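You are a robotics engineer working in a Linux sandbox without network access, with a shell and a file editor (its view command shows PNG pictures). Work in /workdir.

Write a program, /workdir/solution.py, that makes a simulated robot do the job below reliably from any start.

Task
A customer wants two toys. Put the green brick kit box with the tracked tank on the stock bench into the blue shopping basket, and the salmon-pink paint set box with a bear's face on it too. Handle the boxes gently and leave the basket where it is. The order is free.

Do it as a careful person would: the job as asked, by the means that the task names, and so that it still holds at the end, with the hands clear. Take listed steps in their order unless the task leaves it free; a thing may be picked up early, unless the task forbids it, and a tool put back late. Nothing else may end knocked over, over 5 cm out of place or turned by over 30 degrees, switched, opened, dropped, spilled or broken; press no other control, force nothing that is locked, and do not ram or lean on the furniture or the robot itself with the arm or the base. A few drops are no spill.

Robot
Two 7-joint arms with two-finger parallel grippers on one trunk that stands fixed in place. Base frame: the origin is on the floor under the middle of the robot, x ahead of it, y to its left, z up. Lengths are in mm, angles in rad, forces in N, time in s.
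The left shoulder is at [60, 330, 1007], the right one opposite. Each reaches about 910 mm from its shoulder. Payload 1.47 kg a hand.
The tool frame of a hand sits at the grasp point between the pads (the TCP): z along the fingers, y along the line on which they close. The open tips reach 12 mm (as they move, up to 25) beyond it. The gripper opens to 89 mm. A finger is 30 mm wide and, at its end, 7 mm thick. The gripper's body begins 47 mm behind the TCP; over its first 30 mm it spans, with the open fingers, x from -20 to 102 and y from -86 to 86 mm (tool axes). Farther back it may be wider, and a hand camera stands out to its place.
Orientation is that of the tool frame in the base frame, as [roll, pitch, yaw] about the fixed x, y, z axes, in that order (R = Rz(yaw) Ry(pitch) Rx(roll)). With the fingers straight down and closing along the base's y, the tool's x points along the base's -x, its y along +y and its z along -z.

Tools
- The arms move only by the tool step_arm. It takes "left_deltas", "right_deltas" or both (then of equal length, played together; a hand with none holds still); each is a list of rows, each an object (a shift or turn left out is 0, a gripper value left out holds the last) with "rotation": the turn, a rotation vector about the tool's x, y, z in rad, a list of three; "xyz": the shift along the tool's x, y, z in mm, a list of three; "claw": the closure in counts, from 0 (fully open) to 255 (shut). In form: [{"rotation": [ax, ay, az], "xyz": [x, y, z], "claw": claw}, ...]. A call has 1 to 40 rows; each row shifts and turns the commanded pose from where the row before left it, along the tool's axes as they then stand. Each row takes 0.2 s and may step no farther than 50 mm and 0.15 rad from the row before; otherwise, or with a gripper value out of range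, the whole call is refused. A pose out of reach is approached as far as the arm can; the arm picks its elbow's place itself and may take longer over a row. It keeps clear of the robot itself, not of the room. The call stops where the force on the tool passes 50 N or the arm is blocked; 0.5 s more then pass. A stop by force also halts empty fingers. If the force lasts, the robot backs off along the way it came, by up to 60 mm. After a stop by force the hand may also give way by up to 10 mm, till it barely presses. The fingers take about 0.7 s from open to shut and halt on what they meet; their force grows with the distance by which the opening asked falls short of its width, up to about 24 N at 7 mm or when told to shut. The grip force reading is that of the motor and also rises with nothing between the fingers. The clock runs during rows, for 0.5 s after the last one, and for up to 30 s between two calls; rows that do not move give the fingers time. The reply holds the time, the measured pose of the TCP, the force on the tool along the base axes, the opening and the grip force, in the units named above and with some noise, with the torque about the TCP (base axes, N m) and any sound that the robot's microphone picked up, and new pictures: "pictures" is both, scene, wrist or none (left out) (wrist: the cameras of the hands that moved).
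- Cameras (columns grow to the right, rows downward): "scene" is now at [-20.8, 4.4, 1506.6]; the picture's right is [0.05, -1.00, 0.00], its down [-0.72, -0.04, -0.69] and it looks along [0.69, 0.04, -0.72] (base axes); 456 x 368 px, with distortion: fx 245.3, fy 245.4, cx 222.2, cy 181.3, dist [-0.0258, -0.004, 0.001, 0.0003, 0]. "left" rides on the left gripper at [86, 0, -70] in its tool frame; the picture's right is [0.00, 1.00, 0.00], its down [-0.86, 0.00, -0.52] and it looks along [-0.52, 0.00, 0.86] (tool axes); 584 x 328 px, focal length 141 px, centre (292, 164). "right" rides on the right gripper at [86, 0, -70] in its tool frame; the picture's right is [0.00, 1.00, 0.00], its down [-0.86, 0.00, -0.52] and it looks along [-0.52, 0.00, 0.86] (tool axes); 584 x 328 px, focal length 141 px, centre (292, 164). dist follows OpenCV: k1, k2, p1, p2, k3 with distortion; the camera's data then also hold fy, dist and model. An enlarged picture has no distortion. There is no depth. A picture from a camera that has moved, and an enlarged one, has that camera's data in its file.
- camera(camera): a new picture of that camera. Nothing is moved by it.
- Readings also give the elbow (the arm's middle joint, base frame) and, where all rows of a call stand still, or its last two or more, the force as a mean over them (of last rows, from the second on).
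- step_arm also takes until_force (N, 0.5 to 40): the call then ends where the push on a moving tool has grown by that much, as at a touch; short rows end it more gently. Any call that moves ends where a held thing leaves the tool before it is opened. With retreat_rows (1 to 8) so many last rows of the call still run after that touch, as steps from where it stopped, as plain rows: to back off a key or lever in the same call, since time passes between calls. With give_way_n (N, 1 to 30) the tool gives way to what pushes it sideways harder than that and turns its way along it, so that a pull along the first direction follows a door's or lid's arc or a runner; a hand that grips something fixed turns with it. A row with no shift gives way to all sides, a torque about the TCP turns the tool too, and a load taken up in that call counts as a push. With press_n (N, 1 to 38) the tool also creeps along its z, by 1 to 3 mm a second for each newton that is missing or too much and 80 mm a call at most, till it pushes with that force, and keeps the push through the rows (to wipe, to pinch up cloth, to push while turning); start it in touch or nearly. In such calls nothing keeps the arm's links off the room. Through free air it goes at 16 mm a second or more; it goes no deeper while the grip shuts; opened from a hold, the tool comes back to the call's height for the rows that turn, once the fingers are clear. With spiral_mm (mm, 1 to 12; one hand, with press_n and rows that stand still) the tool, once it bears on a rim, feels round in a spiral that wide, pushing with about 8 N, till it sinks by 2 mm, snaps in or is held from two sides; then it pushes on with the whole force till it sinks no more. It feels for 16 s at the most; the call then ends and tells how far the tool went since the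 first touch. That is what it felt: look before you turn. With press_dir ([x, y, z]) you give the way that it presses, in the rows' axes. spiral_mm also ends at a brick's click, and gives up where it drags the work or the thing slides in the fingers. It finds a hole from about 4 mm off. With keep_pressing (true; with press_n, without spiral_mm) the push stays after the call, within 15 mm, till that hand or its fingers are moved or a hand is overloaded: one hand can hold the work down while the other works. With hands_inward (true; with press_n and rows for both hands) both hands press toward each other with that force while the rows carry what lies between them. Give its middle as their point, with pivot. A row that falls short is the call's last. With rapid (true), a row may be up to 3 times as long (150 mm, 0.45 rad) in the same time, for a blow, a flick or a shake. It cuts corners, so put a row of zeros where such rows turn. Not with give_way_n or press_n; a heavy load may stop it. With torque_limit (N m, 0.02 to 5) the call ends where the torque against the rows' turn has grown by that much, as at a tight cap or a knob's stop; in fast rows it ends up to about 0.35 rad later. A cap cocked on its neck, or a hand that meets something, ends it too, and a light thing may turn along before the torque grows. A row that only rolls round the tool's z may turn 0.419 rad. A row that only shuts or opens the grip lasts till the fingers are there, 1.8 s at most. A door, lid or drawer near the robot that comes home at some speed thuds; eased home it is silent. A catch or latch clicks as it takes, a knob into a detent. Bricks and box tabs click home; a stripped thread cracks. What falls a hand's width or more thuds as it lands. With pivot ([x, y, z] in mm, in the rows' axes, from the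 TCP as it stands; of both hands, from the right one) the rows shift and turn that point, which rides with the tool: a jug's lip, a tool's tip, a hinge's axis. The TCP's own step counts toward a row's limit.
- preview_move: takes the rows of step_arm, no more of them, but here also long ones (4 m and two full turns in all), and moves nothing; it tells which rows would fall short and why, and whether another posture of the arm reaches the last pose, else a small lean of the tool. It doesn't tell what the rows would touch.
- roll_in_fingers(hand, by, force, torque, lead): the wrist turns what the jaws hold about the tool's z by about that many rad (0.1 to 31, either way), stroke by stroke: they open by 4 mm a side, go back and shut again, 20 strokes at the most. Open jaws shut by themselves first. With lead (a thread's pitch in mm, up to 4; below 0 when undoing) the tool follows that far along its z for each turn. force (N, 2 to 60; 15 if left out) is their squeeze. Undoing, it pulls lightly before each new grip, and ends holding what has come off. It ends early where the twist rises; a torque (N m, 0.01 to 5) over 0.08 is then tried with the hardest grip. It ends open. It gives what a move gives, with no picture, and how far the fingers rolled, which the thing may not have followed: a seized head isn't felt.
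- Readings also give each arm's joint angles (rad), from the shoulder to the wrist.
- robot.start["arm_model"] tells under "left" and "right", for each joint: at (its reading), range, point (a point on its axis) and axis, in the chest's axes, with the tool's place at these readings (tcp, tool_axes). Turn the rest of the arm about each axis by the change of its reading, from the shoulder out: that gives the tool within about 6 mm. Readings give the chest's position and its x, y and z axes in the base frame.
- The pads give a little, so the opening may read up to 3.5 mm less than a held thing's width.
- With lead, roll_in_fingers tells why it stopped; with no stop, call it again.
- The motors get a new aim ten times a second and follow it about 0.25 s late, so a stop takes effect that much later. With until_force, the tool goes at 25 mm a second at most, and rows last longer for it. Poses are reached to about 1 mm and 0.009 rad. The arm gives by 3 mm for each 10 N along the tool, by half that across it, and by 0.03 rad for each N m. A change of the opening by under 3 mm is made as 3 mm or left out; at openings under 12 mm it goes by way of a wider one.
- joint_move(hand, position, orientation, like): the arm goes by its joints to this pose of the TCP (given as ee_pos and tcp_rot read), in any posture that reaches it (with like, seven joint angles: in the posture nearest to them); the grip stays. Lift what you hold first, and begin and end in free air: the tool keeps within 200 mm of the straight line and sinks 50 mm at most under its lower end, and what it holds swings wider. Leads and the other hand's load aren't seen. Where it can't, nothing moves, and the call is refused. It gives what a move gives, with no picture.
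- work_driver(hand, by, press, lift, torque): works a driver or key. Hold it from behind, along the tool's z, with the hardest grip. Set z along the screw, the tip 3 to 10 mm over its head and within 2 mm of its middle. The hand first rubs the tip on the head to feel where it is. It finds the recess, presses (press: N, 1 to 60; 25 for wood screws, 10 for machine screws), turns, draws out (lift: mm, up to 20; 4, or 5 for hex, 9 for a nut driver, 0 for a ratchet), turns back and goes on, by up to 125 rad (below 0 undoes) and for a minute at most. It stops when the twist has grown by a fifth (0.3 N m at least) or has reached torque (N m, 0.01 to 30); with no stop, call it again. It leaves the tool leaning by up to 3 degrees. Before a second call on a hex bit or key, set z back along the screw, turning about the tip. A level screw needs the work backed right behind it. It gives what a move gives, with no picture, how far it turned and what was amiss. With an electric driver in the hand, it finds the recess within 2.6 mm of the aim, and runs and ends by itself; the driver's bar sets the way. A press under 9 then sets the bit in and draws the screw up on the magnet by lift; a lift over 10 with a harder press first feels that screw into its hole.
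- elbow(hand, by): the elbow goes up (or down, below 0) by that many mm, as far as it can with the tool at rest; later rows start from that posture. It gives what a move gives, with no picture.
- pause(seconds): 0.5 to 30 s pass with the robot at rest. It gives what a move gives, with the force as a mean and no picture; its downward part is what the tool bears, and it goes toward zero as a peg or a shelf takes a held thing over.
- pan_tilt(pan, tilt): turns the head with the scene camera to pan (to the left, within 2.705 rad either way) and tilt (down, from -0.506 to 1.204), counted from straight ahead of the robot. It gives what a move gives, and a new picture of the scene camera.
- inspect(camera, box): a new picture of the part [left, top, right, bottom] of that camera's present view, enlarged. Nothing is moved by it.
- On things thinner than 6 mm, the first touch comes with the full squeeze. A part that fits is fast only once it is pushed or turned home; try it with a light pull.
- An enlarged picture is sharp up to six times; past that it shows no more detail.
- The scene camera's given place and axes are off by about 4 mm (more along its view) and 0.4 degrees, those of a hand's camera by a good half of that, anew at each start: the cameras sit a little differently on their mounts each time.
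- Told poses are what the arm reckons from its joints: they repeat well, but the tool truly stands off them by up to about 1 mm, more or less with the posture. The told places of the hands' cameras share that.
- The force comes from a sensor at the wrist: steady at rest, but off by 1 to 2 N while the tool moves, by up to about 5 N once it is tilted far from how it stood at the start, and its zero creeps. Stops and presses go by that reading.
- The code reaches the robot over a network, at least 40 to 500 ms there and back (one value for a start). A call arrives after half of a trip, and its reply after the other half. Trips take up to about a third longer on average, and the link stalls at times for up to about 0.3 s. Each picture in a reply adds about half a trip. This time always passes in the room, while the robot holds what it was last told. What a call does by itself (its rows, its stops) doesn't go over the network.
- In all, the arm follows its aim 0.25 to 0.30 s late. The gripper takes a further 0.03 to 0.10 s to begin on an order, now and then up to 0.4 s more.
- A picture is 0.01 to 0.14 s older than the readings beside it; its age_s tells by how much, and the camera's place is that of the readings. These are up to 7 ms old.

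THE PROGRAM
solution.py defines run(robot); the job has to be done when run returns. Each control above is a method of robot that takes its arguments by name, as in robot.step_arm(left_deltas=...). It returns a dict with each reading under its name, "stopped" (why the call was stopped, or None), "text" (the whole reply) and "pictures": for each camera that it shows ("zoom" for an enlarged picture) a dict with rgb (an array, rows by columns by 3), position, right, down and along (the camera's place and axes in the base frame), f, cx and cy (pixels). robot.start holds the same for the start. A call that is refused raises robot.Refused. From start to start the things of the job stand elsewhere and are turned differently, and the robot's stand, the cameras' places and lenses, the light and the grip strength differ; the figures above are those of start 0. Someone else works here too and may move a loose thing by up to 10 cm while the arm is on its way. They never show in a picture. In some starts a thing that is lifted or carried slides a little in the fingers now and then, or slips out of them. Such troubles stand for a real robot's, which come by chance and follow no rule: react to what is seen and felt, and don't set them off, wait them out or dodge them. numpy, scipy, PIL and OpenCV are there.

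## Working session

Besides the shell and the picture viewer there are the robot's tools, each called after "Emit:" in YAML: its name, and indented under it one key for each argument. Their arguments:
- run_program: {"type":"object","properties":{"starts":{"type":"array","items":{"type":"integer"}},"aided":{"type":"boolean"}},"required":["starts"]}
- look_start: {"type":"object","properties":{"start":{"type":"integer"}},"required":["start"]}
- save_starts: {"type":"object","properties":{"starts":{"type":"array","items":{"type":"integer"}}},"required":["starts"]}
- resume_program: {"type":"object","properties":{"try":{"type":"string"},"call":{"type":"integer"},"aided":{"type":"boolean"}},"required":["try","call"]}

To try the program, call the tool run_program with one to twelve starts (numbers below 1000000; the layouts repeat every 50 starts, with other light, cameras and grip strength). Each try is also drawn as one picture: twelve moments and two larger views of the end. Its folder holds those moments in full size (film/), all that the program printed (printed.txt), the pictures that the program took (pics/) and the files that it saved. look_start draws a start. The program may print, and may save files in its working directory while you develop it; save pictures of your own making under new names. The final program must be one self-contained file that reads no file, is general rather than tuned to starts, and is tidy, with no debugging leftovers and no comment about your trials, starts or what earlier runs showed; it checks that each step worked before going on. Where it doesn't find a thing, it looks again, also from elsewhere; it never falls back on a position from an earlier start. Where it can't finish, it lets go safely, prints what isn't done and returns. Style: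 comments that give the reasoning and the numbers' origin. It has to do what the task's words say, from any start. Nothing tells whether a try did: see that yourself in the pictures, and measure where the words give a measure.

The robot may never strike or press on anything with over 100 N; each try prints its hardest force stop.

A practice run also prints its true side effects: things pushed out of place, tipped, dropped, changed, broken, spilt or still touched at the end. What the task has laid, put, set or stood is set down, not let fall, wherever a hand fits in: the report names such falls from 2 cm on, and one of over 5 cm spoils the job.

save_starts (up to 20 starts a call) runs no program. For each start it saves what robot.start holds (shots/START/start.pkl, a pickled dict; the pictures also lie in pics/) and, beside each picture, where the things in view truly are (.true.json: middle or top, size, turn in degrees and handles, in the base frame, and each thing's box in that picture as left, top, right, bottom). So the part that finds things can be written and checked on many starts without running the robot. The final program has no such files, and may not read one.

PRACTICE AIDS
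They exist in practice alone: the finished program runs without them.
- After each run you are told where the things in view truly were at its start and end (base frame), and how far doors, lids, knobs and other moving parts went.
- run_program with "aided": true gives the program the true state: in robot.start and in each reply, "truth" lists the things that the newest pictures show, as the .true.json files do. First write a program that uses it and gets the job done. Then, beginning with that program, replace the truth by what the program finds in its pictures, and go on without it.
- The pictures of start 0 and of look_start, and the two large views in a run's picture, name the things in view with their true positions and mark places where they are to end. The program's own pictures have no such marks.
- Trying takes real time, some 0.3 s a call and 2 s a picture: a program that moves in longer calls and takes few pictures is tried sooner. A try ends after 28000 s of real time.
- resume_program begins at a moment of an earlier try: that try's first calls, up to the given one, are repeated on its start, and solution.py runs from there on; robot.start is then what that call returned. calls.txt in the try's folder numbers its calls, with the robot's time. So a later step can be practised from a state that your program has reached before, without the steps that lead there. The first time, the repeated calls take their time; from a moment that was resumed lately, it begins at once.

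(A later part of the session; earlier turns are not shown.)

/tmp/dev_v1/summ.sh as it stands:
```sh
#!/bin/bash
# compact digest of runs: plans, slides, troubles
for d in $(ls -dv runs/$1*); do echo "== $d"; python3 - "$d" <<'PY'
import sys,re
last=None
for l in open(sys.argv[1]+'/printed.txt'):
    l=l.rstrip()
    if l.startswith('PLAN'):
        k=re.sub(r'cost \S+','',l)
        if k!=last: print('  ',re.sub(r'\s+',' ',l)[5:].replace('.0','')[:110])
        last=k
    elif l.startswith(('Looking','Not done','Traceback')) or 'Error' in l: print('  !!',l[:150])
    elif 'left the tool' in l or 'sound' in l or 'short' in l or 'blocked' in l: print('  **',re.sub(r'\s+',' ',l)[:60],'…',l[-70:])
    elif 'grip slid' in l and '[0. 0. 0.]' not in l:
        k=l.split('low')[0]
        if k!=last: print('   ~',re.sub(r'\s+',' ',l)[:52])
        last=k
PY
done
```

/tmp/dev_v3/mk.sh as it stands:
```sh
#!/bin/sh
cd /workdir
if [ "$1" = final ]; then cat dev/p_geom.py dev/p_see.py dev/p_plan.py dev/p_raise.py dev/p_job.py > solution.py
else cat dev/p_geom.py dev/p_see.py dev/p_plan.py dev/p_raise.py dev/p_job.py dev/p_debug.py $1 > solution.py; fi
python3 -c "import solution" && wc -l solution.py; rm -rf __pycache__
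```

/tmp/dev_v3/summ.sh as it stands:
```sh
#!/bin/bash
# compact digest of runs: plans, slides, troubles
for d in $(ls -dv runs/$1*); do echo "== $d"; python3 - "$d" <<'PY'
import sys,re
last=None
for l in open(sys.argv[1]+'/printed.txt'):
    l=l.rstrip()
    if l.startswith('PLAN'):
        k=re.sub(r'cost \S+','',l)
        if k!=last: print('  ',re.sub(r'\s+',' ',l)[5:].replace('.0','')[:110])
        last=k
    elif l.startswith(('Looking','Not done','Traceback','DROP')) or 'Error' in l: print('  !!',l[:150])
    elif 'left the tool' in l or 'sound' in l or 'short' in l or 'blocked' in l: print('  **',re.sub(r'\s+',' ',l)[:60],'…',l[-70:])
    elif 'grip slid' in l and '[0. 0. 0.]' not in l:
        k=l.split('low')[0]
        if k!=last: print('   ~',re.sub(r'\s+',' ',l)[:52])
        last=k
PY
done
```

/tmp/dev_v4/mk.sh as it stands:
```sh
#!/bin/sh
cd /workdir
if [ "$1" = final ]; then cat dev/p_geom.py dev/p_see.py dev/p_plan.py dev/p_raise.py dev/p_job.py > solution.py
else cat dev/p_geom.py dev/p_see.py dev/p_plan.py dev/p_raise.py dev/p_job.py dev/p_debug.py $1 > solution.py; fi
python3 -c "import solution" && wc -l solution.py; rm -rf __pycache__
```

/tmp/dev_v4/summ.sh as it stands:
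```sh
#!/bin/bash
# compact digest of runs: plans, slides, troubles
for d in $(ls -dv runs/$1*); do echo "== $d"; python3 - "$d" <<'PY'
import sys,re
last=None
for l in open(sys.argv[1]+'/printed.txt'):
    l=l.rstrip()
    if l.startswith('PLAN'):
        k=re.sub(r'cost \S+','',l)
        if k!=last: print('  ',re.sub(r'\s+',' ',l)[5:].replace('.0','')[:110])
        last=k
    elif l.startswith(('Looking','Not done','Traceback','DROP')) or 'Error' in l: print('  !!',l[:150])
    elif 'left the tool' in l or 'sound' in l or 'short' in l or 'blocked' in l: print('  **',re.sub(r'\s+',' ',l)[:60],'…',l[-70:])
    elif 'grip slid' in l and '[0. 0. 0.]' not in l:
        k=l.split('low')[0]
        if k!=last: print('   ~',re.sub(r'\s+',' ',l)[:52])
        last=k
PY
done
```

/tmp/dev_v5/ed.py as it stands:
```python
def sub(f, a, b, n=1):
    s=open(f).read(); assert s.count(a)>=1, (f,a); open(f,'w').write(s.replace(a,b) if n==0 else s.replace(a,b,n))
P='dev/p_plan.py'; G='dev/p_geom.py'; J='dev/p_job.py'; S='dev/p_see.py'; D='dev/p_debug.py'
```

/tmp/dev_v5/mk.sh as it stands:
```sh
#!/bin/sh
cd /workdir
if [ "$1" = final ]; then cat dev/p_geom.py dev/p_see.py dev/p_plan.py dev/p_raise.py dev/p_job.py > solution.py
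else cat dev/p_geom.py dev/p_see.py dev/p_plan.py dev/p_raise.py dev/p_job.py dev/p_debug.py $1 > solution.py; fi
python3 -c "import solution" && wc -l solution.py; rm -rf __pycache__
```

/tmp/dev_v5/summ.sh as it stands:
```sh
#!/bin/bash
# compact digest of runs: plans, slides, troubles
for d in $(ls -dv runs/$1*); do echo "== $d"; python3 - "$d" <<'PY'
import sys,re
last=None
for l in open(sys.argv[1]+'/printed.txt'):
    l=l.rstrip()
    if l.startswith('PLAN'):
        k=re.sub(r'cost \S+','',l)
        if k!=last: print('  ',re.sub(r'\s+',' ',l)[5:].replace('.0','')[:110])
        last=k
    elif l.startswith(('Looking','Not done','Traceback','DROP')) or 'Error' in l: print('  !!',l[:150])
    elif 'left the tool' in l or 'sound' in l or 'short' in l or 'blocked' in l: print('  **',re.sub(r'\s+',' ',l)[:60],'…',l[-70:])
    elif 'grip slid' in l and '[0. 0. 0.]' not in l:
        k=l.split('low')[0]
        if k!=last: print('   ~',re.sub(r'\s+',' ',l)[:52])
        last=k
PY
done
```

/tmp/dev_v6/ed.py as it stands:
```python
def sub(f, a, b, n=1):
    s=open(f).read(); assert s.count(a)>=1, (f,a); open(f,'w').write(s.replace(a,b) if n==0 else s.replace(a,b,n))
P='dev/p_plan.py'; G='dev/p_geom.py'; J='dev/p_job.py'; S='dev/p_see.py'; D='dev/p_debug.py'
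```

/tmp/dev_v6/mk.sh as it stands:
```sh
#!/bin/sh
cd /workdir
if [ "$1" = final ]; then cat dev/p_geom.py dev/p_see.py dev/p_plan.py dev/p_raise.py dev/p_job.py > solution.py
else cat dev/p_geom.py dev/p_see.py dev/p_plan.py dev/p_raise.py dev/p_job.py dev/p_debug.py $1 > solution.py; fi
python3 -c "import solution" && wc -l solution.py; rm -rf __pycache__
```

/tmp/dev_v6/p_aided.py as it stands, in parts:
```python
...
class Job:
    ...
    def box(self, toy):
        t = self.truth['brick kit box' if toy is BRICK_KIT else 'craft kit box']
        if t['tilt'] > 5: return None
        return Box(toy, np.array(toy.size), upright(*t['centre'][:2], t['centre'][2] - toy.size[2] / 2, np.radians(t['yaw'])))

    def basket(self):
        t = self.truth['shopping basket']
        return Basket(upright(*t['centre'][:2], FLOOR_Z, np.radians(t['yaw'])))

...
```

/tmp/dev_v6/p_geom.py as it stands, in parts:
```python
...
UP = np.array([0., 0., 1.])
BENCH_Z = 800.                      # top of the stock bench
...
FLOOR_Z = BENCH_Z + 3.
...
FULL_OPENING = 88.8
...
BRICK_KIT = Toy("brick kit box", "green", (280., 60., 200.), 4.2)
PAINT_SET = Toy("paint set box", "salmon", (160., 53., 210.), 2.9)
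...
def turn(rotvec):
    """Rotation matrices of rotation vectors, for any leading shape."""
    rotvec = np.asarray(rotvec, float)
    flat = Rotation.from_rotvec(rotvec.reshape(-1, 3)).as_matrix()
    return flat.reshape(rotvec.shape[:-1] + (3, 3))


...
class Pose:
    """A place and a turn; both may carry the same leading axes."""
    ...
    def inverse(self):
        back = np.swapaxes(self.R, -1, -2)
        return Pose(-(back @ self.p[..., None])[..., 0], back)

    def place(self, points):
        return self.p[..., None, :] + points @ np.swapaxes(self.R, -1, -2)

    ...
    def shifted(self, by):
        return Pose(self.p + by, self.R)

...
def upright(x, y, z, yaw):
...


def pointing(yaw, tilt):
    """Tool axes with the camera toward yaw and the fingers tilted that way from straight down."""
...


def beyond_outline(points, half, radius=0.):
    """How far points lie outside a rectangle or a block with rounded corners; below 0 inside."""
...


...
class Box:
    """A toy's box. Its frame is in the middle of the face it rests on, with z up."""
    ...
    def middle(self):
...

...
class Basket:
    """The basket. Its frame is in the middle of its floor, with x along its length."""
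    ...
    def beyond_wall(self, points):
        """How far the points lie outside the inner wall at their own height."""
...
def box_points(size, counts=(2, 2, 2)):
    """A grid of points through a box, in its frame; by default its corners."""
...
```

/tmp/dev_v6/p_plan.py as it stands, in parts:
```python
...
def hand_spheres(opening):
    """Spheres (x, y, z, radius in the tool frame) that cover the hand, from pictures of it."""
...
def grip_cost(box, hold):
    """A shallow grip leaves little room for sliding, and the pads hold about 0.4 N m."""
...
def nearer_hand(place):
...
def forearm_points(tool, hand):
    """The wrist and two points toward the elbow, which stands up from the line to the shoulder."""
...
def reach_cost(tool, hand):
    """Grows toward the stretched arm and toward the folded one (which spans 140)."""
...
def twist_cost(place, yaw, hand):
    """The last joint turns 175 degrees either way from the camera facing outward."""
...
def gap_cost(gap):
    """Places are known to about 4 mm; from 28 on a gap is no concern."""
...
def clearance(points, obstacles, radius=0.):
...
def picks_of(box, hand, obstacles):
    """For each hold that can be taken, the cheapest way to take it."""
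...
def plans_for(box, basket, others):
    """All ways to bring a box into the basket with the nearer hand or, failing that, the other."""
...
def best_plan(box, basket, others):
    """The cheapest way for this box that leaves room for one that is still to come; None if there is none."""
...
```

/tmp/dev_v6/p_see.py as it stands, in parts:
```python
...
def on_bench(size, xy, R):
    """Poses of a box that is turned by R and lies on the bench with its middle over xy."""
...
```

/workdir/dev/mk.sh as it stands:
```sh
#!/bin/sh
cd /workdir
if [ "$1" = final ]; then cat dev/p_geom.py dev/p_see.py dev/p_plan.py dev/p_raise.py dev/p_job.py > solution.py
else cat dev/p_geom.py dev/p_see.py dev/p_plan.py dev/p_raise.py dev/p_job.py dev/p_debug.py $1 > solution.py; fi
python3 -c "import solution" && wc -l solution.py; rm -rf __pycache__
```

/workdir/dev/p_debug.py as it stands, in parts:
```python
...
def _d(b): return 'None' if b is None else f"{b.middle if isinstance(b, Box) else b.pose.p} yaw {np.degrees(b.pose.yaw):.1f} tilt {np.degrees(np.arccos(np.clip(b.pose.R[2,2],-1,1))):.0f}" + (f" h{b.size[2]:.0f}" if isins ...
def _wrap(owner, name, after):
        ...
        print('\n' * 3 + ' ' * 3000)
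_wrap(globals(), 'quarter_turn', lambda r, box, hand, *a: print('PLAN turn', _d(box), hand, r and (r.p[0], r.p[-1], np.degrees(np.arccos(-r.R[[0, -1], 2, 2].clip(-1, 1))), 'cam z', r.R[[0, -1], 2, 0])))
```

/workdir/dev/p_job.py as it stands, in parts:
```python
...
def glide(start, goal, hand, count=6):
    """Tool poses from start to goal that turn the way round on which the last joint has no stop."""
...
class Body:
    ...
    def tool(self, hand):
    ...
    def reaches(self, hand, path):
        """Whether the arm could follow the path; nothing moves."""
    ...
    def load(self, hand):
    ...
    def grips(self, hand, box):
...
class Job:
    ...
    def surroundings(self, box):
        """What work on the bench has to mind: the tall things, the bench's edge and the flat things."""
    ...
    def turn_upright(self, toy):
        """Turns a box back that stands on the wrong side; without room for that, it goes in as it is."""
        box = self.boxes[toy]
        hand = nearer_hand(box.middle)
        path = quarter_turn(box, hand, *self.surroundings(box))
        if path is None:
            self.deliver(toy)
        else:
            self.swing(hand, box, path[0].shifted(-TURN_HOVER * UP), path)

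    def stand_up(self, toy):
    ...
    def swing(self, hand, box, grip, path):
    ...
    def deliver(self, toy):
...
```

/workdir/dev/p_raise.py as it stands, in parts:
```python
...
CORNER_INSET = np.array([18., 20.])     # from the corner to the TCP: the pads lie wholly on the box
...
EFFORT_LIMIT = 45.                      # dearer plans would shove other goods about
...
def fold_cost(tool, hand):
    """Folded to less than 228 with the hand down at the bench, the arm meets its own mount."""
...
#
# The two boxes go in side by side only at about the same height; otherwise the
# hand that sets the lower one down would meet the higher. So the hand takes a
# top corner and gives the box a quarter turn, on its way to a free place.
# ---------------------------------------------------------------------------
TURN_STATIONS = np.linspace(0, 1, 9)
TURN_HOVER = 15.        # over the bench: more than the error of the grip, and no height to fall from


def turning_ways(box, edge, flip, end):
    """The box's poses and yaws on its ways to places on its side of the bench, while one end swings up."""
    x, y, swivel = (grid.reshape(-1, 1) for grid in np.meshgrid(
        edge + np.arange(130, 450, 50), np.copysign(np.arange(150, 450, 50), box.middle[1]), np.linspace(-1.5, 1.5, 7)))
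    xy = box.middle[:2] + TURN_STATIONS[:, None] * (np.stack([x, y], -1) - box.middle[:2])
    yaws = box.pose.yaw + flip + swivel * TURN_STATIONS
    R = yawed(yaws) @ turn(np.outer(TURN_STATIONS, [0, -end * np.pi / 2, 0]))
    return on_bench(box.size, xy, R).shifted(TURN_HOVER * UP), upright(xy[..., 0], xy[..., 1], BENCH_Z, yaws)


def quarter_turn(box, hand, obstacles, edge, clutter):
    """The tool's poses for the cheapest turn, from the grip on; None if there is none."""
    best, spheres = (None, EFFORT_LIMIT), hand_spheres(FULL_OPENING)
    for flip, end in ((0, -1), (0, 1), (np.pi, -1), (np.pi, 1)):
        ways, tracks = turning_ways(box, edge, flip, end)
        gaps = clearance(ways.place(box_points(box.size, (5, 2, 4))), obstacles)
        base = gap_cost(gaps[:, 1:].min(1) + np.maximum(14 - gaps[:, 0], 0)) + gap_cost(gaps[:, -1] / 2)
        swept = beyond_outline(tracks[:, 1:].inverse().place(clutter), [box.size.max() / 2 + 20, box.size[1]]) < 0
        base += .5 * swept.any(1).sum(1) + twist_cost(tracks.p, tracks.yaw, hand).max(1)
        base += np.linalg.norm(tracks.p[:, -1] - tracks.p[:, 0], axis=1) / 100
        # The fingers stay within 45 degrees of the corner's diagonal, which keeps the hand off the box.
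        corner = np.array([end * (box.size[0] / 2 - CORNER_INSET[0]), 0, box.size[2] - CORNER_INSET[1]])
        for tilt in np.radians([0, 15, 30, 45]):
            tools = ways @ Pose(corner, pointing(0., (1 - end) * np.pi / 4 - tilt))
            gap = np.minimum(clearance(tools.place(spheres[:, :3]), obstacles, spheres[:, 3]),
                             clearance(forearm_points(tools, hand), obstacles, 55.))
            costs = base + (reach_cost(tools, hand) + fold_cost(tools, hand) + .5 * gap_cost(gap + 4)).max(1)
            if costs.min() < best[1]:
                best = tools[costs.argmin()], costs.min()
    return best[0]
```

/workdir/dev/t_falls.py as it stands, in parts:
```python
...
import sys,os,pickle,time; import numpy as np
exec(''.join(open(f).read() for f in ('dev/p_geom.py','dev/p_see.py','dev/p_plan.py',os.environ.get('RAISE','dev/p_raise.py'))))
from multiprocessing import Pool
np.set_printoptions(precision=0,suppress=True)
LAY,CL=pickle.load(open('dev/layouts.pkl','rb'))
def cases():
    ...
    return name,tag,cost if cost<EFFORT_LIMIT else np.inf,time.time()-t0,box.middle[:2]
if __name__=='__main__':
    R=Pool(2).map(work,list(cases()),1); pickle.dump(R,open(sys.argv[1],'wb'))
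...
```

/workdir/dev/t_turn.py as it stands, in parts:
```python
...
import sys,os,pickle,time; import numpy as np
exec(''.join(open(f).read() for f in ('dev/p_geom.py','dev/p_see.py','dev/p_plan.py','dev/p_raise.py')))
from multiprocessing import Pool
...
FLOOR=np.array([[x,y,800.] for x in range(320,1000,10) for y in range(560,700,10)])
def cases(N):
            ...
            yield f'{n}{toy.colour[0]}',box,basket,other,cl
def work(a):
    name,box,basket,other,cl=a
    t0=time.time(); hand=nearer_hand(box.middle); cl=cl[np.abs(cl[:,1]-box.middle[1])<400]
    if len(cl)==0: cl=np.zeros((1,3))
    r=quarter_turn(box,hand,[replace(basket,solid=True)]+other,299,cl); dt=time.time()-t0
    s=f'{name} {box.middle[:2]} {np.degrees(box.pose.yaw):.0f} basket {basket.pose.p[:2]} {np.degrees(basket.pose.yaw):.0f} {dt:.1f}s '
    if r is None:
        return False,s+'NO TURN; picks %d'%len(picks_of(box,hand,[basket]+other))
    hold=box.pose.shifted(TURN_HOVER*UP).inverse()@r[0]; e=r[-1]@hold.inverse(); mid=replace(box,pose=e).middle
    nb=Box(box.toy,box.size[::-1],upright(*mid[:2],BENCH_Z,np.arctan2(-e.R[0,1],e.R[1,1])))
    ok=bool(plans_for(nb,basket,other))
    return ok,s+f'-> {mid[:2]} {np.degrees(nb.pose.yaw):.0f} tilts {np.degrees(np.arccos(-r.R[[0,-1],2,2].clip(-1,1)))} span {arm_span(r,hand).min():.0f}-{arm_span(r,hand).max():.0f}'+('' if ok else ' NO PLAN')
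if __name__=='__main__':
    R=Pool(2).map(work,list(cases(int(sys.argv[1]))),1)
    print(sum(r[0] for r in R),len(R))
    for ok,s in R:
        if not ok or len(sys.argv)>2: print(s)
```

```bash
cd /workdir && python3 - <<'E'
import sys; sys.path.insert(0,'dev')
from ed import *
R='dev/p_raise.py'
s=open(R).read(); s=s[:s.index('# The two boxes go in side by side')]
s+='''# The two boxes go in side by side only at about the same height; otherwise the
# hand that sets the lower one down would meet the higher. So the hand gives the
# box a quarter turn, on its way to a free place on the bench.
# ---------------------------------------------------------------------------
TURN_STATIONS = np.linspace(0, 1, 9)
TURN_HOVER = 15.        # over the bench: more than the error of the grip, and no height to fall from


def turning_ways(box, edge):
    """Ways to places on the box's side of the bench, on which its near end swings up: the box's poses and its track."""
    x, y, swivel, flip = (grid.reshape(-1, 1) for grid in np.meshgrid(
        edge + np.arange(130, 450, 60), np.copysign(np.arange(150, 450, 50), box.middle[1]),
        np.linspace(-1.5, 1.5, 7), [0, np.pi]))
    xy = box.middle[:2] + TURN_STATIONS[:, None] * (np.stack([x, y], -1) - box.middle[:2])
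    tracks = upright(xy[..., 0], xy[..., 1], BENCH_Z, box.pose.yaw + flip + swivel * TURN_STATIONS)
    R = tracks.R @ turn(np.outer(TURN_STATIONS, [0, np.pi / 2, 0]))
    return on_bench(box.size, xy, R).shifted(TURN_HOVER * UP), tracks


def quarter_turns(box, hand, obstacles, edge, clutter):
    """For each hold, the tool's poses in the cheapest turn; the cheapest of these first."""
    ways, tracks = turning_ways(box, edge)
    gaps = clearance(ways.place(box_points(box.size, (5, 2, 4))), obstacles)
    base = gap_cost(gaps[:, 1:].min(1) + np.maximum(14 - gaps[:, 0], 0)) + gap_cost(gaps[:, -1] / 2)
    swept = beyond_outline(tracks[:, 1:].inverse().place(clutter), [box.size.max() / 2 + 20, box.size[1]]) < 0
    base += .5 * swept.any(1).sum(1) + twist_cost(tracks.p, tracks.yaw, hand).max(1)
    base += np.linalg.norm(tracks.p[:, -1] - tracks.p[:, 0], axis=1) / 100
    ways, base = ways[base < EFFORT_LIMIT], base[base < EFFORT_LIMIT]
    # At the near top corner the hand may tilt further than elsewhere, and so ends nearer to upright.
    corner = np.array([CORNER_INSET[0] - box.size[0] / 2, 0, box.size[2] - CORNER_INSET[1]])
    holds = [Pose(corner, pointing(0., tilt)) for tilt in np.radians([30, 45, 60, 75, 90])]
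    turns, spheres = [], hand_spheres(FULL_OPENING)
    for hold in holds + [depths[0] for depths in grips(box) if depths] if len(ways) else []:
        tools = ways @ hold
        points = tools.place(spheres[:, :3])
        gap = np.min([clearance(points, obstacles, spheres[:, 3]), (points[..., 2] - spheres[:, 3]).min(-1) - BENCH_Z,
                      clearance(forearm_points(tools, hand), obstacles, 55.)], 0)
        costs = base + (reach_cost(tools, hand) + fold_cost(tools, hand) + .5 * gap_cost(gap)).max(1)
        turns.append((costs.min() + grip_cost(box, hold) + 4 * np.abs(tools.R[0, [0, -1], 2, 0]).max(), tools[costs.argmin()]))
    return [tools for cost, tools in sorted(turns, key=lambda turn: turn[0]) if cost < EFFORT_LIMIT]
'''
open(R,'w').write(s)
sub(J,'''        box = self.boxes[toy]
        hand = nearer_hand(box.middle)
        path = quarter_turn(box, hand, *self.surroundings(box))
        if path is None:
            self.deliver(toy)
        else:
            self.swing(hand, box, path[0].shifted(-TURN_HOVER * UP), path)
''','''        body, box = self.body, self.boxes[toy]
        hand = nearer_hand(box.middle)
        for path in quarter_turns(box, hand, *self.surroundings(box)):
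            if body.reaches(hand, [*glide(body.tool(hand), path[0], hand), *path]):
                return self.swing(hand, box, path[0].shifted(-TURN_HOVER * UP), path)
        self.deliver(toy)
''')
s=open(D).read(); s=s[:s.index("_wrap(globals(), 'quarter_turn'")]
s+='''_wrap(globals(), 'quarter_turns', lambda r, box, hand, *a: print('PLAN turns', _d(box), hand, len(r)))
_sw = Job.swing
def _swing(job, hand, box, grip, r):
    print('PLAN swing', r.p[0].round(), r.p[-1].round(), np.degrees(np.arcsin(r.R[[0, -1], 2, 0].clip(-1, 1))).round(), 'yaw', np.degrees(np.arctan2(r.R[[0, -1], 0, 1], -r.R[[0, -1], 1, 1])).round())
    _sw(job, hand, box, grip, r)
Job.swing = _swing
'''
open(D,'w').write(s)
sub('dev/t_turn.py','''    r=quarter_turn(box,hand,[replace(basket,solid=True)]+other,299,cl); dt''','''    rs=quarter_turns(box,hand,[replace(basket,solid=True)]+other,299,cl); r=rs[0] if rs else None; dt''')
sub('dev/t_turn.py',"tilts {np.degrees(np.arccos(-r.R[[0,-1],2,2].clip(-1,1)))}","n {len(rs)} hold {hold.p} tilts {np.degrees(np.arcsin(r.R[[0,-1],2,0].clip(-1,1)))}")
E
export OMP_NUM_THREADS=1; time python3 dev/t_turn.py 8 v; time python3 dev/t_turn.py 40
```

```text
23 24
0s [739. 275.] 41 basket [819. -45.] 179 0.6s -> [549. 250.] 70 n 25 hold [  0.   0. 147.] tilts [ 38. -52.] span 529-601
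0s [540. 372.] 31 basket [819. -45.] 179 0.7s -> [549. 350.] 89 n 25 hold [  0.   0. 135.] tilts [ 15. -75.] span 388-570
0g [ 602. -231.] 158 basket [819. -45.] 179 0.3s -> [ 489. -300.] 101 n 31 hold [  0.   0. 261.] tilts [ 28. -62.] span 466-602
1s [468. 419.] -3 basket [526. -27.] 178 0.5s -> [489. 400.] 83 n 13 hold [  0.   0. 135.] tilts [ 15. -75.] span 326-576
1s [608. 304.] 1 basket [526. -27.] 178 0.6s -> [609. 300.] 87 n 29 hold [  0.   0. 147.] tilts [ 38. -52.] span 352-600
1g [ 948. -367.] 177 basket [526. -27.] 178 0.5s -> [ 549. -350.] 177 n 3 hold [ 82.   0. 260.] tilts [90.  0.] span 522-584
2s [498. 228.] 143 basket [650. -50.] 0 0.5s -> [489. 250.] -131 n 20 hold [  0.   0. 141.] tilts [ 28. -62.] span 309-590
2s [679. 221.] 93 basket [650. -50.] 0 0.3s -> [669. 300.] 93 n 32 hold [-19.   0. 129.] tilts [  0. -90.] span 564-587
2g [ 707. -306.] -134 basket [650. -50.] 0 0.3s -> [ 429. -300.] 140 n 15 hold [  0.   0. 272.] tilts [ 46. -44.] span 514-627
3s [499. 219.] 74 basket [739. 139.] 77 0.2s -> [489. 250.] 74 n 32 hold [-19.   0. 141.] tilts [ 28. -62.] span 428-483
3s [466. 231.] 51 basket [739. 139.] 77 0.3s -> [429. 250.] 51 n 32 hold [  0.   0. 135.] tilts [ 15. -75.] span 364-527
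3g [ 358. -241.] 168 basket [739. 139.] 77 0.3s -> [ 429. -250.] 111 n 20 hold [  0.   0. 255.] tilts [ 15. -75.] span 338-526
4s [840. 401.] 43 basket [799.  26.] 5 0.4s -> [429. 350.] 43 n 20 hold [-19.  -0. 147.] tilts [ 38. -52.] span 558-607
4s [564. 418.] -14 basket [799.  26.] 5 0.7s -> [489. 400.] 72 n 29 hold [  0.   0. 141.] tilts [ 28. -62.] span 365-599
4g [ 782. -332.] 103 basket [799.  26.] 5 0.3s NO TURN; picks 23
5s [766. 385.] 10 basket [570.  -4.] -6 0.3s -> [489. 350.] 96 n 27 hold [  0.   0. 147.] tilts [ 38. -52.] span 426-595
5s [599. 250.] 23 basket [570.  -4.] -6 0.4s -> [549. 350.] 80 n 6 hold [  0.   0. 135.] tilts [ 15. -75.] span 449-599
5g [ 535. -337.] 144 basket [570.  -4.] -6 0.4s -> [ 429. -300.] 144 n 30 hold [  0.   0. 267.] tilts [ 38. -52.] span 377-607
6s [608. 192.] 157 basket [717. -45.] 178 0.3s -> [429. 300.] 157 n 27 hold [ 38.  -0. 147.] tilts [ 38. -52.] span 335-598
6s [556. 308.] -120 basket [717. -45.] 178 0.6s -> [549. 300.] -91 n 32 hold [  0.   0. 135.] tilts [ 15. -75.] span 431-521
6g [ 631. -360.] 25 basket [717. -45.] 178 0.5s -> [ 429. -300.] -60 n 24 hold [  0.   0. 272.] tilts [ 46. -44.] span 418-590
7s [498. 320.] 161 basket [878.  14.] 88 0.7s -> [489. 300.] -113 n 16 hold [  0.   0. 135.] tilts [ 15. -75.] span 345-587
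7s [370. 213.] 136 basket [878.  14.] 88 0.4s -> [429. 200.] 107 n 7 hold [ 19.   0. 129.] tilts [  0. -90.] span 301-584
7g [ 468. -337.] -129 basket [878.  14.] 88 0.4s -> [ 429. -300.] 145 n 31 hold [  0.   0. 272.] tilts [ 46. -44.] span 344-592
109 120
4g [ 782. -332.] 103 basket [799.  26.] 5 0.4s NO TURN; picks 23
10s [773. 356.] 96 basket [650.   0.] 0 0.4s NO TURN; picks 27
13s [901. 262.] 45 basket [665. -54.] -8 0.5s NO TURN; picks 15
13s [939. 160.] -0 basket [665. -54.] -8 0.2s NO TURN; picks 9
14g [ 923. -330.] -111 basket [772. 111.] -83 0.3s NO TURN; picks 0
16s [775. 307.] -31 basket [397. 170.] -86 0.5s NO TURN; picks 27
21s [696. 161.] 176 basket [650. -50.] 0 0.3s NO TURN; picks 5
22s [961. 323.] 56 basket [650.   0.] 0 0.5s NO TURN; picks 1
31s [870. 247.] -138 basket [706.  -8.] 1 0.4s NO TURN; picks 9
38s [887. 162.] -142 basket [ 700. -100.] 0 0.3s NO TURN; picks 12
38s [935. 285.] -138 basket [ 700. -100.] 0 0.6s NO TURN; picks 11
real	0m24.223s
user	0m42.512s
sys	0m3.214s

real	2m10.562s
user	3m57.187s
sys	0m13.448s
```

```bash
cd /workdir && python3 - <<'E'
import sys; sys.path.insert(0,'dev')
from ed import *
R='dev/p_raise.py'
sub(R,'''TURN_STATIONS = np.linspace(0, 1, 9)
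''','''# How much of the way and of the turn is done at each station: the turn begins where there is room.
WAY_DONE, TURN_DONE = np.minimum(np.arange(11) / 7, 1), np.maximum(np.arange(-4, 7) / 6, 0)
''')
sub(R,'TURN_STATIONS[:, None] *','WAY_DONE[:, None] *'); sub(R,'swivel * TURN_STATIONS','swivel * WAY_DONE'); sub(R,'np.outer(TURN_STATIONS','np.outer(TURN_DONE')
sub(R,'4 * np.abs(tools.R[0, [0, -1], 2, 0]).max()','6 * abs(tools.R[0, -1, 2, 0])')
sub('dev/t_turn.py','''def work(a):''','''def real():
    for (px,py,pyaw),(kx,ky,kyaw),(bx,by,byaw) in (((441,393,-46),(650,0,0),(655,-35,-172)),((759,278,20),(650,0,0),(646,-52,0)),((820,225,-8),(808,-13,0),(804,-51,180))):
        yield 'real',Box(PAINT_SET,np.array(PAINT_SET.size)[::-1],upright(px,py,BENCH_Z,np.radians(pyaw))),Basket(upright(kx,ky,FLOOR_Z,np.radians(kyaw))),[Box(BRICK_KIT,np.array(BRICK_KIT.size),upright(bx,by,FLOOR_Z,np.radians(byaw)))],FLOOR
def work(a):''')
sub('dev/t_turn.py','list(cases(','list(real())+list(cases(')
sub('dev/t_turn.py','if not ok or','if not ok or s[0]=="r" or')
E
export OMP_NUM_THREADS=1; time python3 dev/t_turn.py 40
```

```text
113 123
real [441. 393.] -46 basket [650.   0.] 0 0.6s -> [429. 400.] -75 n 32 hold [-87.   0. 140.] tilts [90.  0.] span 271-403
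real [759. 278.] 20 basket [650.   0.] 0 0.7s -> [669. 350.] 106 n 24 hold [  0.   0. 141.] tilts [ 28. -62.] span 532-593
real [820. 225.] -8 basket [808. -13.] 0 0.3s -> [609. 300.] -8 n 19 hold [-87.   0. 140.] tilts [90.  0.] span 285-588
4g [ 782. -332.] 103 basket [799.  26.] 5 0.8s NO TURN; picks 23
10s [773. 356.] 96 basket [650.   0.] 0 0.5s NO TURN; picks 27
13s [901. 262.] 45 basket [665. -54.] -8 0.3s NO TURN; picks 15
13s [939. 160.] -0 basket [665. -54.] -8 0.2s NO TURN; picks 9
14g [ 923. -330.] -111 basket [772. 111.] -83 0.5s NO TURN; picks 0
21s [696. 161.] 176 basket [650. -50.] 0 0.2s NO TURN; picks 5
22s [961. 323.] 56 basket [650.   0.] 0 0.5s NO TURN; picks 1
31s [870. 247.] -138 basket [706.  -8.] 1 0.3s NO TURN; picks 9
38s [887. 162.] -142 basket [ 700. -100.] 0 0.3s NO TURN; picks 12
38s [935. 285.] -138 basket [ 700. -100.] 0 0.6s NO TURN; picks 11
real	2m11.546s
user	3m56.325s
sys	0m17.675s
```

```bash
cd /workdir && cat > dev/t_cover.py <<'E'
# upright boxes, displaced: is there a plan?
import sys,os,pickle,time; import numpy as np
exec(''.join(open(f).read() for f in ('dev/p_geom.py','dev/p_see.py','dev/p_plan.py','dev/p_raise.py')))
from multiprocessing import Pool
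np.set_printoptions(precision=0,suppress=True)
LAY,CL=pickle.load(open('dev/layouts.pkl','rb'))
def work(n):
    b,k,p=LAY[n]; out=[]
    rng=np.random.default_rng(n); basket=Basket(upright(k[0],k[1],FLOOR_Z,np.radians(k[2])))
    brick,paint=(Box(toy,np.array(toy.size),upright(t[0],t[1],BENCH_Z,np.radians(t[2]))) for toy,t in ((BRICK_KIT,b),(PAINT_SET,p)))
    inb=replace(brick,pose=best_plan(brick,basket,[paint]).pose)
    for box,others in ((brick,[paint]),(paint,[inb]))*3:
        for i in range(200):
            a=rng.uniform(0,6.3); c=box.pose.p[:2]+100*np.array([np.cos(a),np.sin(a)]); nb=replace(box,pose=upright(*c,BENCH_Z,box.pose.yaw+rng.normal(0,.3)))
            if c[0]>350 and basket.beyond_wall(nb.pose.place(box_points(nb.size,(9,2,9)))).min()>25: break
        if not plans_for(nb,basket,others):
            out.append(f'{n}{box.toy.colour[0]} {c} {np.degrees(nb.pose.yaw):.0f} basket {k} picks {len(picks_of(nb,nearer_hand(nb.middle),[basket]+others))}')
    return out
if __name__=='__main__':
    R=sum(Pool(2).map(work,sorted(LAY),1),[]); print(len(R),'of',6*len(LAY)); print('\n'.join(R))
E
export OMP_NUM_THREADS=1; time python3 dev/t_cover.py
```

```text
4 of 240
22s [925. 326.] 92 basket (650.0, 0.0, 0.0) picks 0
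32s [945. 201.] 53 basket (700.0, -100.0, 0.0) picks 0
37g [1021. -337.] -17 basket (700.0, -50.0, 0.0) picks 0
38s [984. 167.] -153 basket (700.0, -100.0, 0.0) picks 0
real	5m23.023s
user	9m41.291s
sys	0m56.517s
```

```bash
cd /workdir && dev/mk.sh dev/x_side.py
```

```text
1463 solution.py
```

Emit:
run_program:
  starts: [443,402,407,403,406,412]
  aided: true

```text
start 443: the program ran to its end; ended at 378 s after 122 calls; force stops 0; side effects: none; picture: runs/049_start443/film.png
truly, at the start (base frame, mm): brick kit box middle [812.0, -268.0, 900.0], turned -159.0 degrees; shopping basket middle [650.0, 0.0, 908.0], turned 0.0 degrees; craft kit box middle [652.0, 261.0, 905.0], turned 122.0 degrees; left basket handle middle [484.0, 0.0, 1021.0], turned to -0.0 degrees (shut 0.0, open 97.0); sticky hand toy middle [455.0, -470.0, 814.0], turned -90.0 degrees
truly, at the end (base frame, mm): brick kit box middle [645.0, -51.0, 903.0], turned 180.0 degrees; shopping basket middle [650.0, 0.0, 908.0], turned 0.0 degrees; craft kit box middle [594.0, 40.0, 908.0], turned 179.0 degrees
truly, parts that move: left basket handle turns from 0 (shut) to 97 (open) degrees: -0 at the start, -0 to -0 on the way, -0 at the end; right basket handle turns from 0 (shut) to 97 (open) degrees: -0 at the start, -0 to -0 on the way, -0 at the end; top bench drawer unit drawer slides from 0 (shut) to 475 (open) mm: 0 at the start, 0 to 0 on the way, 0 at the end; second bench drawer unit drawer slides from 0 (shut) to 475 (open) mm: 0 at the start, 0 to 0 on the way, 0 at the end

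start 402: the program ran to its end; ended at 364 s after 121 calls; force stops 0; side effects: none; picture: runs/049_start402/film.png
truly, at the start (base frame, mm): brick kit box middle [729.0, -336.0, 900.0], turned -150.0 degrees; shopping basket middle [650.0, -50.0, 908.0], turned 0.0 degrees; craft kit box middle [629.0, 210.0, 905.0], turned 104.0 degrees; left basket handle middle [484.0, -50.0, 1021.0], turned to -0.0 degrees (shut 0.0, open 97.0)
truly, at the end (base frame, mm): brick kit box middle [646.0, -98.0, 903.0], turned 179.0 degrees; shopping basket middle [650.0, -50.0, 908.0], turned 0.0 degrees; craft kit box middle [591.0, -10.0, 908.0], turned 0.0 degrees
truly, parts that move: left basket handle turns from 0 (shut) to 97 (open) degrees: -0 at the start, -0 to -0 on the way, -0 at the end; right basket handle turns from 0 (shut) to 97 (open) degrees: -0 at the start, -0 to -0 on the way, -0 at the end; top bench drawer unit drawer slides from 0 (shut) to 475 (open) mm: 0 at the start, 0 to 0 on the way, 0 at the end; second bench drawer unit drawer slides from 0 (shut) to 475 (open) mm: 0 at the start, 0 to 0 on the way, 0 at the end

start 407: the program ran to its end; ended at 1291 s after 401 calls; force stops 0; side effects: kit tank is still touched; kit tank was dropped, not set down; brick kit box was let fall 21 cm into its place; picture: runs/049_start407/film.png
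truly, at the start (base frame, mm): brick kit box middle [478.0, -302.0, 900.0], turned -141.0 degrees; shopping basket middle [878.0, 14.0, 908.0], turned 88.0 degrees; craft kit box middle [458.0, 249.0, 905.0], turned 170.0 degrees
truly, at the end (base frame, mm): brick kit box middle [203.0, -435.0, 803.0], turned -117.0 degrees; shopping basket middle [878.0, 14.0, 908.0], turned 88.0 degrees; craft kit box middle [336.0, -123.0, 826.0], turned 22.0 degrees
truly, parts that move: left basket handle turns from 0 (shut) to 97 (open) degrees: -0 at the start, -0 to -0 on the way, -0 at the end; right basket handle turns from 0 (shut) to 97 (open) degrees: -0 at the start, -0 to -0 on the way, -0 at the end; top bench drawer unit drawer slides from 0 (shut) to 475 (open) mm: 0 at the start, 0 to 0 on the way, 0 at the end; second bench drawer unit drawer slides from 0 (shut) to 475 (open) mm: 0 at the start, 0 to 0 on the way, 0 at the end; third bench drawer unit drawer slides from 0 (shut) to 475 (open) mm: 0 at the start, 0 to 0 on the way, 0 at the end

start 403: the program ran to its end; ended at 468 s after 134 calls; force stops 0; side effects: craft pink was dropped, not set down; craft kit box was let fall 13 cm into its place; picture: runs/049_start403/film.png
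truly, at the start (base frame, mm): brick kit box middle [482.0, -221.0, 900.0], turned 180.0 degrees; shopping basket middle [739.0, 139.0, 908.0], turned 77.0 degrees; craft kit box middle [473.0, 292.0, 905.0], turned 81.0 degrees; left basket handle middle [702.0, -23.0, 1021.0], turned to -0.0 degrees (shut 0.0, open 97.0)
truly, at the end (base frame, mm): brick kit box middle [764.0, 127.0, 903.0], turned -118.0 degrees; shopping basket middle [740.0, 139.0, 908.0], turned 77.0 degrees; craft kit box middle [546.0, 205.0, 826.0], turned -13.0 degrees
truly, parts that move: left basket handle turns from 0 (shut) to 97 (open) degrees: -0 at the start, -0 to -0 on the way, -0 at the end; right basket handle turns from 0 (shut) to 97 (open) degrees: -0 at the start, -0 to -0 on the way, -0 at the end; top bench drawer unit drawer slides from 0 (shut) to 475 (open) mm: 0 at the start, 0 to 0 on the way, 0 at the end; second bench drawer unit drawer slides from 0 (shut) to 475 (open) mm: 0 at the start, 0 to 0 on the way, 0 at the end

start 406: the program ran to its end; ended at 400 s after 134 calls; force stops 0; side effects: none; picture: runs/049_start406/film.png
truly, at the start (base frame, mm): brick kit box middle [575.0, -329.0, 900.0], turned 3.0 degrees; shopping basket middle [717.0, -45.0, 908.0], turned 178.0 degrees; craft kit box middle [596.0, 220.0, 905.0], turned -115.0 degrees; right basket handle middle [551.0, -40.0, 1021.0], turned to -0.0 degrees (shut 0.0, open 97.0)
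truly, at the end (base frame, mm): brick kit box middle [712.0, -77.0, 903.0], turned -2.0 degrees; shopping basket middle [717.0, -45.0, 908.0], turned 178.0 degrees; craft kit box middle [652.0, 5.0, 908.0], turned -1.0 degrees
truly, parts that move: right basket handle turns from 0 (shut) to 97 (open) degrees: -0 at the start, -0 to -0 on the way, -0 at the end; left basket handle turns from 0 (shut) to 97 (open) degrees: -0 at the start, -0 to -0 on the way, -0 at the end; top bench drawer unit drawer slides from 0 (shut) to 475 (open) mm: 0 at the start, 0 to 0 on the way, 0 at the end

start 412: the program ran to its end; ended at 611 s after 195 calls; force stops 2, the hardest at 69 N; side effects: none; picture: runs/049_start412/film.png
truly, at the start (base frame, mm): brick kit box middle [401.0, -437.0, 900.0], turned -8.0 degrees; shopping basket middle [559.0, -58.0, 908.0], turned 4.0 degrees; craft kit box middle [441.0, 206.0, 905.0], turned -141.0 degrees; left basket handle middle [394.0, -71.0, 1021.0], turned to -0.0 degrees (shut 0.0, open 97.0); right basket handle middle [724.0, -46.0, 1021.0], turned to -0.0 degrees (shut 0.0, open 97.0)
truly, at the end (base frame, mm): brick kit box middle [568.0, -105.0, 903.0], turned 4.0 degrees; shopping basket middle [559.0, -58.0, 908.0], turned 4.0 degrees; craft kit box middle [497.0, -26.0, 908.0], turned 4.0 degrees
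truly, parts that move: left basket handle turns from 0 (shut) to 97 (open) degrees: -0 at the start, -0 to -0 on the way, -0 at the end; right basket handle turns from 0 (shut) to 97 (open) degrees: -0 at the start, -0 to -0 on the way, -0 at the end; top bench drawer unit drawer slides from 0 (shut) to 475 (open) mm: 0 at the start, 0 to 0 on the way, 0 at the end; second bench drawer unit drawer slides from 0 (shut) to 475 (open) mm: 0 at the start, 0 to 0 on the way, 0 at the end
```

```bash
cd /workdir && dev/summ.sh 049
```

```text
== runs/049_start402
   turns [631.6 209.7 905. ] yaw -75 tilt 0 h210 left 31
   swing [ 616. 270. 1005.] [669. 238. 957.] [90. 0.] yaw [-75. -46.]
  !! DROP staged
   green right cost 1.5/3.9 tilt 38 [ -0. 0. 187.] askew 0 [[0, 0, 50], [0, 0, 0]] [ -6. -49.] 0
   ~  grip slid [ 1. -0. 1.3] turn 1.7 low 1060 [ 676.7 -
   turns [454.8 235.9 880. ] yaw 33.4 tilt 0 h160 left 31
   swing [455. 236. 956.] [481. 284. 920.] [ 28. -62.] yaw [33. 33.]
   salmon left cost 0.8/2.4 tilt 28 [-14. 0. 191.] askew 0 [[0, 0, 0], [0, 0, 50]] [-59. 39.] -0
== runs/049_start403
   turns [469.9 292.5 905. ] yaw 82.1 tilt 0 h210 left 31
   swing [ 461. 231. 1005.] [486. 384. 957.] [90. 0.] yaw [82. 82.]
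  **  16 61.7 l swing<_swing<turn_upright< [474, 298, 1050] F [0. … e held thing left the tool; the commanded pose is now the measured one
  !! Looking again (staging) the fallen box didn't come up
   turns [457.9 238.9 905. ] yaw 78.6 tilt 0 h210 left 31
   swing [ 470. 300. 1005.] [459. 167. 957.] [90. 0.] yaw [-101. -101.]
  **  52 188.6 l lift<_run [472, 251, 1179] F [0.1, 0.4, -0.3] w  … e held thing left the tool; the commanded pose is now the measured one
  !! Looking again (staging) the paint set box slipped out
  **  67 239.6 l lift<_run [468, 223, 1095] F [0.0, 0.4, -0.1] w  … e held thing left the tool; the commanded pose is now the measured one
  !! Looking again (staging) the paint set box slipped out
  !! DROP staged
   green right cost 2.8/7.9 tilt 38 [-25. 0. 187.] askew 0 [[0, 0, 0], [0, 20, 0]] [-10. -26.] -15
   ~  grip slid [-0.7 0. 13.7] turn -5.6 low 1036 [ 469.2
   push [537.6 205.5 826.5] yaw -12.5 tilt 0 h53 edge 347 now inf push 45 None
  !! Looking again: the paint set box lies where it can't be stood up
   push [538.2 206.4 826.5] yaw -13.3 tilt 0 h53 edge 346 now inf push 45 None
  !! Looking again: the paint set box lies where it can't be stood up
   push [537.5 206.3 826.5] yaw -13.2 tilt 0 h53 edge 346 now inf push 45 None
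  !! Looking again: the paint set box lies where it can't be stood up
  !! Not done: the paint set box is not in the basket.
== runs/049_start406
   turns [590.6 219.5 905. ] yaw 64 tilt 0 h210 left 31
   swing [ 618. 275. 1005.] [680. 257. 957.] [90. 0.] yaw [-116. -30.]
  **  12 37.8 l travel<swing<_swing<turn_u [582, 335, 1220] F [-1 … n: row 20 (row 20: the arm is stretched; short by 31.0 mm and 0.0 rad)
  !! Looking again (staging) the hand doesn't reach the fallen box's corner
   turns [592.9 222.4 905. ] yaw 66.6 tilt 0 h210 left 31
   swing [ 618. 279. 1005.] [682. 261. 957.] [90. 0.] yaw [-113. -27.]
  **  23 72.4 l travel<swing<_swing<turn_u [588, 339, 1221] F [-1 … n: row 20 (row 20: the arm is stretched; short by 28.0 mm and 0.0 rad)
  !! Looking again (staging) the hand doesn't reach the fallen box's corner
   turns [591. 224.9 905. ] yaw 64.1 tilt 0 h210 left 31
   swing [ 618. 281. 1005.] [681. 208. 957.] [90. 0.] yaw [-116. -30.]
  **  34 109.5 l travel<swing<_swing<turn_u [576, 338, 1222] F [- … an: row 20 (row 20: the arm is stretched; short by 5.0 mm and 0.0 rad)
  !! Looking again (staging) the hand doesn't reach the fallen box's corner
   turns [592.5 219.9 905. ] yaw 66.2 tilt 0 h210 left 31
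   swing [ 617. 277. 1005.] [682. 260. 957.] [90. 0.] yaw [-114. -28.]
  **  45 143.2 l travel<swing<_swing<turn_u [588, 335, 1220] F [- … n: row 19 (row 19: the arm is stretched; short by 17.0 mm and 0.0 rad)
  !! Looking again (staging) the hand doesn't reach the fallen box's corner
   turns [591.8 226.5 905. ] yaw 65.6 tilt 0 h210 left 31
   swing [ 617. 283. 1005.] [681. 209. 957.] [90. 0.] yaw [-114. -28.]
  **  56 179.1 l travel<swing<_swing<turn_u [583, 342, 1221] F [- … n: row 20 (row 20: the arm is stretched; short by 31.0 mm and 0.0 rad)
  !! Looking again (staging) the hand doesn't reach the fallen box's corner
   turns [594.3 221.4 905. ] yaw 66.9 tilt 0 h210 left 31
   swing [ 619. 278. 1005.] [684. 261. 957.] [90. 0.] yaw [-113. -27.]
  **  67 213.2 l travel<swing<_swing<turn_u [589, 338, 1220] F [- … n: row 19 (row 19: the arm is stretched; short by 14.0 mm and 0.0 rad)
  !! Looking again (staging) the hand doesn't reach the fallen box's corner
  !! DROP staged
   green right cost 1.3/2.4 tilt 38 [ -0. 0. 187.] askew 0 [[0, 0, 0], [0, 0, 50]] [ 0. -37.] 0
   salmon left cost 2.8/5.4 tilt 38 [ -0. 0. 197.] askew 0 [[0, 0, 150], [0, 0, 50]] [-59. 52.] -0
   ~  grip slid [0.8 0. 0.7] turn 2.1 low 1061 [ 448.3 24
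== runs/049_start407
   turns [455.6 255.9 905. ] yaw -14.3 tilt 0 h210 left 13
   swing [ 456. 256. 1006.] [490. 309. 895.] [ 28. -62.] yaw [-14. 43.]
  **  34 106.2 l lift<_run [427, 252, 1038] F [-0.8, -0.1, 0.6] w … e held thing left the tool; the commanded pose is now the measured one
  !! Looking again (staging) the paint set box slipped out
  !! Looking again (staging) the paint set box didn't come up
  **  51 148.8 l withdraw<_run [410, 241, 1009] F [-0.3, 0.2, 0.1 … e held thing left the tool; the commanded pose is now the measured one
  **  69 195.2 l cross<_run [452, 296, 1195] F [-0.5, -0.2, 0.5]  … e held thing left the tool; the commanded pose is now the measured one
  !! Looking again (staging) the paint set box slipped out
  !! DROP staged
   green right cost 9.2/17.4 tilt 60 [-50. 0. 202.] askew 0 [[0, 0, 0], [0, 20, 0]] [-16. 0.] -30
  ** 109 300.4 r lift<advance [439, -333, 1087] F [0.7, 1.2, -0.5 … e held thing left the tool; the commanded pose is now the measured one
  !! Looking again: the brick kit box slipped out
   green right cost 7.3/17.1 tilt 53 [-50. 0. 197.] askew 0 [[0, 0, 0], [0, 20, 0]] [-22. 4.] -30
  !! Looking again: the brick kit box didn't come up
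  !! Looking again: the brick kit box didn't come up
  ** 173 438.7 r lift<advance [426, -344, 1105] F [0.8, 1.1, -0.1 … e held thing left the tool; the commanded pose is now the measured one
  !! Looking again: the brick kit box slipped out
   green right cost 9.2/17.4 tilt 60 [-50. 0. 202.] askew 0 [[0, 0, 0], [0, 20, 0]] [-16. 0.] -30
  ** 193 485.1 r lift<advance [407, -365, 1136] F [0.7, 1.2, -0.2 … e held thing left the tool; the commanded pose is now the measured one
  !! Looking again: the brick kit box slipped out
  ** 211 528.4 r lift<advance [380, -384, 1114] F [0.9, 1.0, -0.4 … e held thing left the tool; the commanded pose is now the measured one
  !! Looking again: the brick kit box slipped out
  ** 229 573.3 r lift<advance [363, -404, 1096] F [0.5, 1.2, -0.6 … e held thing left the tool; the commanded pose is now the measured one
  !! Looking again: the brick kit box slipped out
  ** 249 623.3 r lift<advance [352, -419, 1105] F [0.9, 1.2, -0.3 … e held thing left the tool; the commanded pose is now the measured one
  !! Looking again: the brick kit box slipped out
  ** 269 676.7 r lift<advance [342, -441, 1171] F [1.3, 1.0, -0.3 … e held thing left the tool; the commanded pose is now the measured one
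  !! Looking again: the brick kit box slipped out
   push [ 222.7 -392.5 830. ] yaw 50.6 tilt 0 h60 edge 300 now inf push 25.7 (array([ 139.5, -550.6, 850. ]), arr
  !! Looking again: the fallen box doesn't slide
   push [ 216.3 -398.7 830. ] yaw 53 tilt 0 h60 edge 300 now inf push 26.7 (array([ 139.6, -560.1, 850. ]), array
  !! Looking again: the fallen box doesn't slide
   push [ 211.1 -399.2 830. ] yaw 53.1 tilt 0 h60 edge 300 now inf push 45 None
  !! Looking again: the brick kit box lies where it can't be stood up
   turns [424.7 231.4 880. ] yaw -14.6 tilt 0 h160 left 9
   swing [425. 231. 950.] [472. 287. 920.] [ 15. -75.] yaw [-15. 43.]
   salmon left cost 1.7/14.4 tilt 38 [-29. 0. 197.] askew 0 [[0, 0, 0], [0, 20, 0]] [123. 20.] -75
  ** 347 1017.0 l cross<advance [485, 214, 1265] F [-2.5, 0.3, 0. … e held thing left the tool; the commanded pose is now the measured one
  !! Looking again: the paint set box slipped out
   push [586.1 146.4 826.5] yaw 38 tilt 0 h53 edge 297 now inf push 21.1 (array([646. , 256.5, 843. ]), array([59
   push [565.1 123.8 826.5] yaw 48 tilt 0 h53 edge 296 now inf push 19.3 (array([629.7, 220.4, 843. ]), array([ 4
   push [ 335.6 -117.4 826.5] yaw 23.3 tilt 0 h53 edge 301 now inf push 45 None
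  !! Looking again: the paint set box lies where it can't be stood up
   push [ 335.9 -116.9 826.5] yaw 21.7 tilt 0 h53 edge 301 now inf push 45 None
  !! Looking again: the paint set box lies where it can't be stood up
  !! Not done: the brick kit box is not in the basket.
  !! Not done: the paint set box is not in the basket.
== runs/049_start412
   turns [438. 206.7 905. ] yaw 37.3 tilt 0 h210 left 26
   swing [ 438. 207. 1006.] [509. 302. 895.] [ 28. -62.] yaw [37. 37.]
  !! Looking again (staging) the fallen box didn't come up
   turns [461.6 265.8 905. ] yaw 36.2 tilt 0 h210 left 29
   swing [ 462. 266. 1006.] [510. 301. 895.] [ 28. -62.] yaw [36. 36.]
  **  57 190.8 l set_down<_run [486, 298, 1154] F [-0.1, -0.7, 0. … e held thing left the tool; the commanded pose is now the measured one
  !! Looking again (staging) the paint set box slipped out
  !! Looking again (staging) the paint set box didn't come up
  **  73 238.3 l withdraw<_run [432, 307, 1120] F [-0.1, -0.6, 0. … e held thing left the tool; the commanded pose is now the measured one
  **  88 284.7 l lift<_run [461, 306, 1103] F [-0.1, -0.7, 0.0] w … e held thing left the tool; the commanded pose is now the measured one
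  !! Looking again (staging) the paint set box slipped out
  ** 107 341.6 l cross<_run [462, 259, 1194] F [0.0, -0.6, -0.4]  … e held thing left the tool; the commanded pose is now the measured one
  !! Looking again (staging) the paint set box slipped out
  !! DROP staged
   green right cost 0.1/3 tilt 15 [ -0. 0. 175.] askew 0 [[0, 0, 0], [0, 0, 50]] [ 6. -49.] 0
   ~  grip slid [-0.1 -0. 5.4] turn -1.5 low 1056 [ 399.9
   turns [463.6 265.5 880. ] yaw 36 tilt 0 h160 left 29
   swing [464. 266. 956.] [490. 286. 920.] [ 28. -62.] yaw [36. 36.]
   salmon left cost 0.8/2 tilt 28 [-14. 0. 191.] askew 0 [[0, 0, 0], [0, 0, 0]] [-59. 39.] -0
   ~  grip slid [-0.2 0. 10.2] turn -0.7 low 1055 [ 492.5
== runs/049_start443
   turns [651.3 262.4 905. ] yaw -57.9 tilt 0 h210 left 31
   swing [ 618. 315. 1005.] [683. 258. 957.] [90. 0.] yaw [-58. -29.]
  !! DROP staged
   green right cost 1.8/4.4 tilt 38 [ -0. 0. 187.] askew 0 [[0, 0, 100], [0, 0, 0]] [ -6. -49.] 0
   turns [761.5 282.7 880. ] yaw 20.1 tilt 0 h160 left 24
   swing [761. 283. 956.] [654. 409. 920.] [ 28. -62.] yaw [ 20. 106.]
   salmon left cost 1.5/2.8 tilt 28 [ -0. 0. 191.] askew 0 [[0, 0, 150], [0, 0, 50]] [-59. 39.] 0
```

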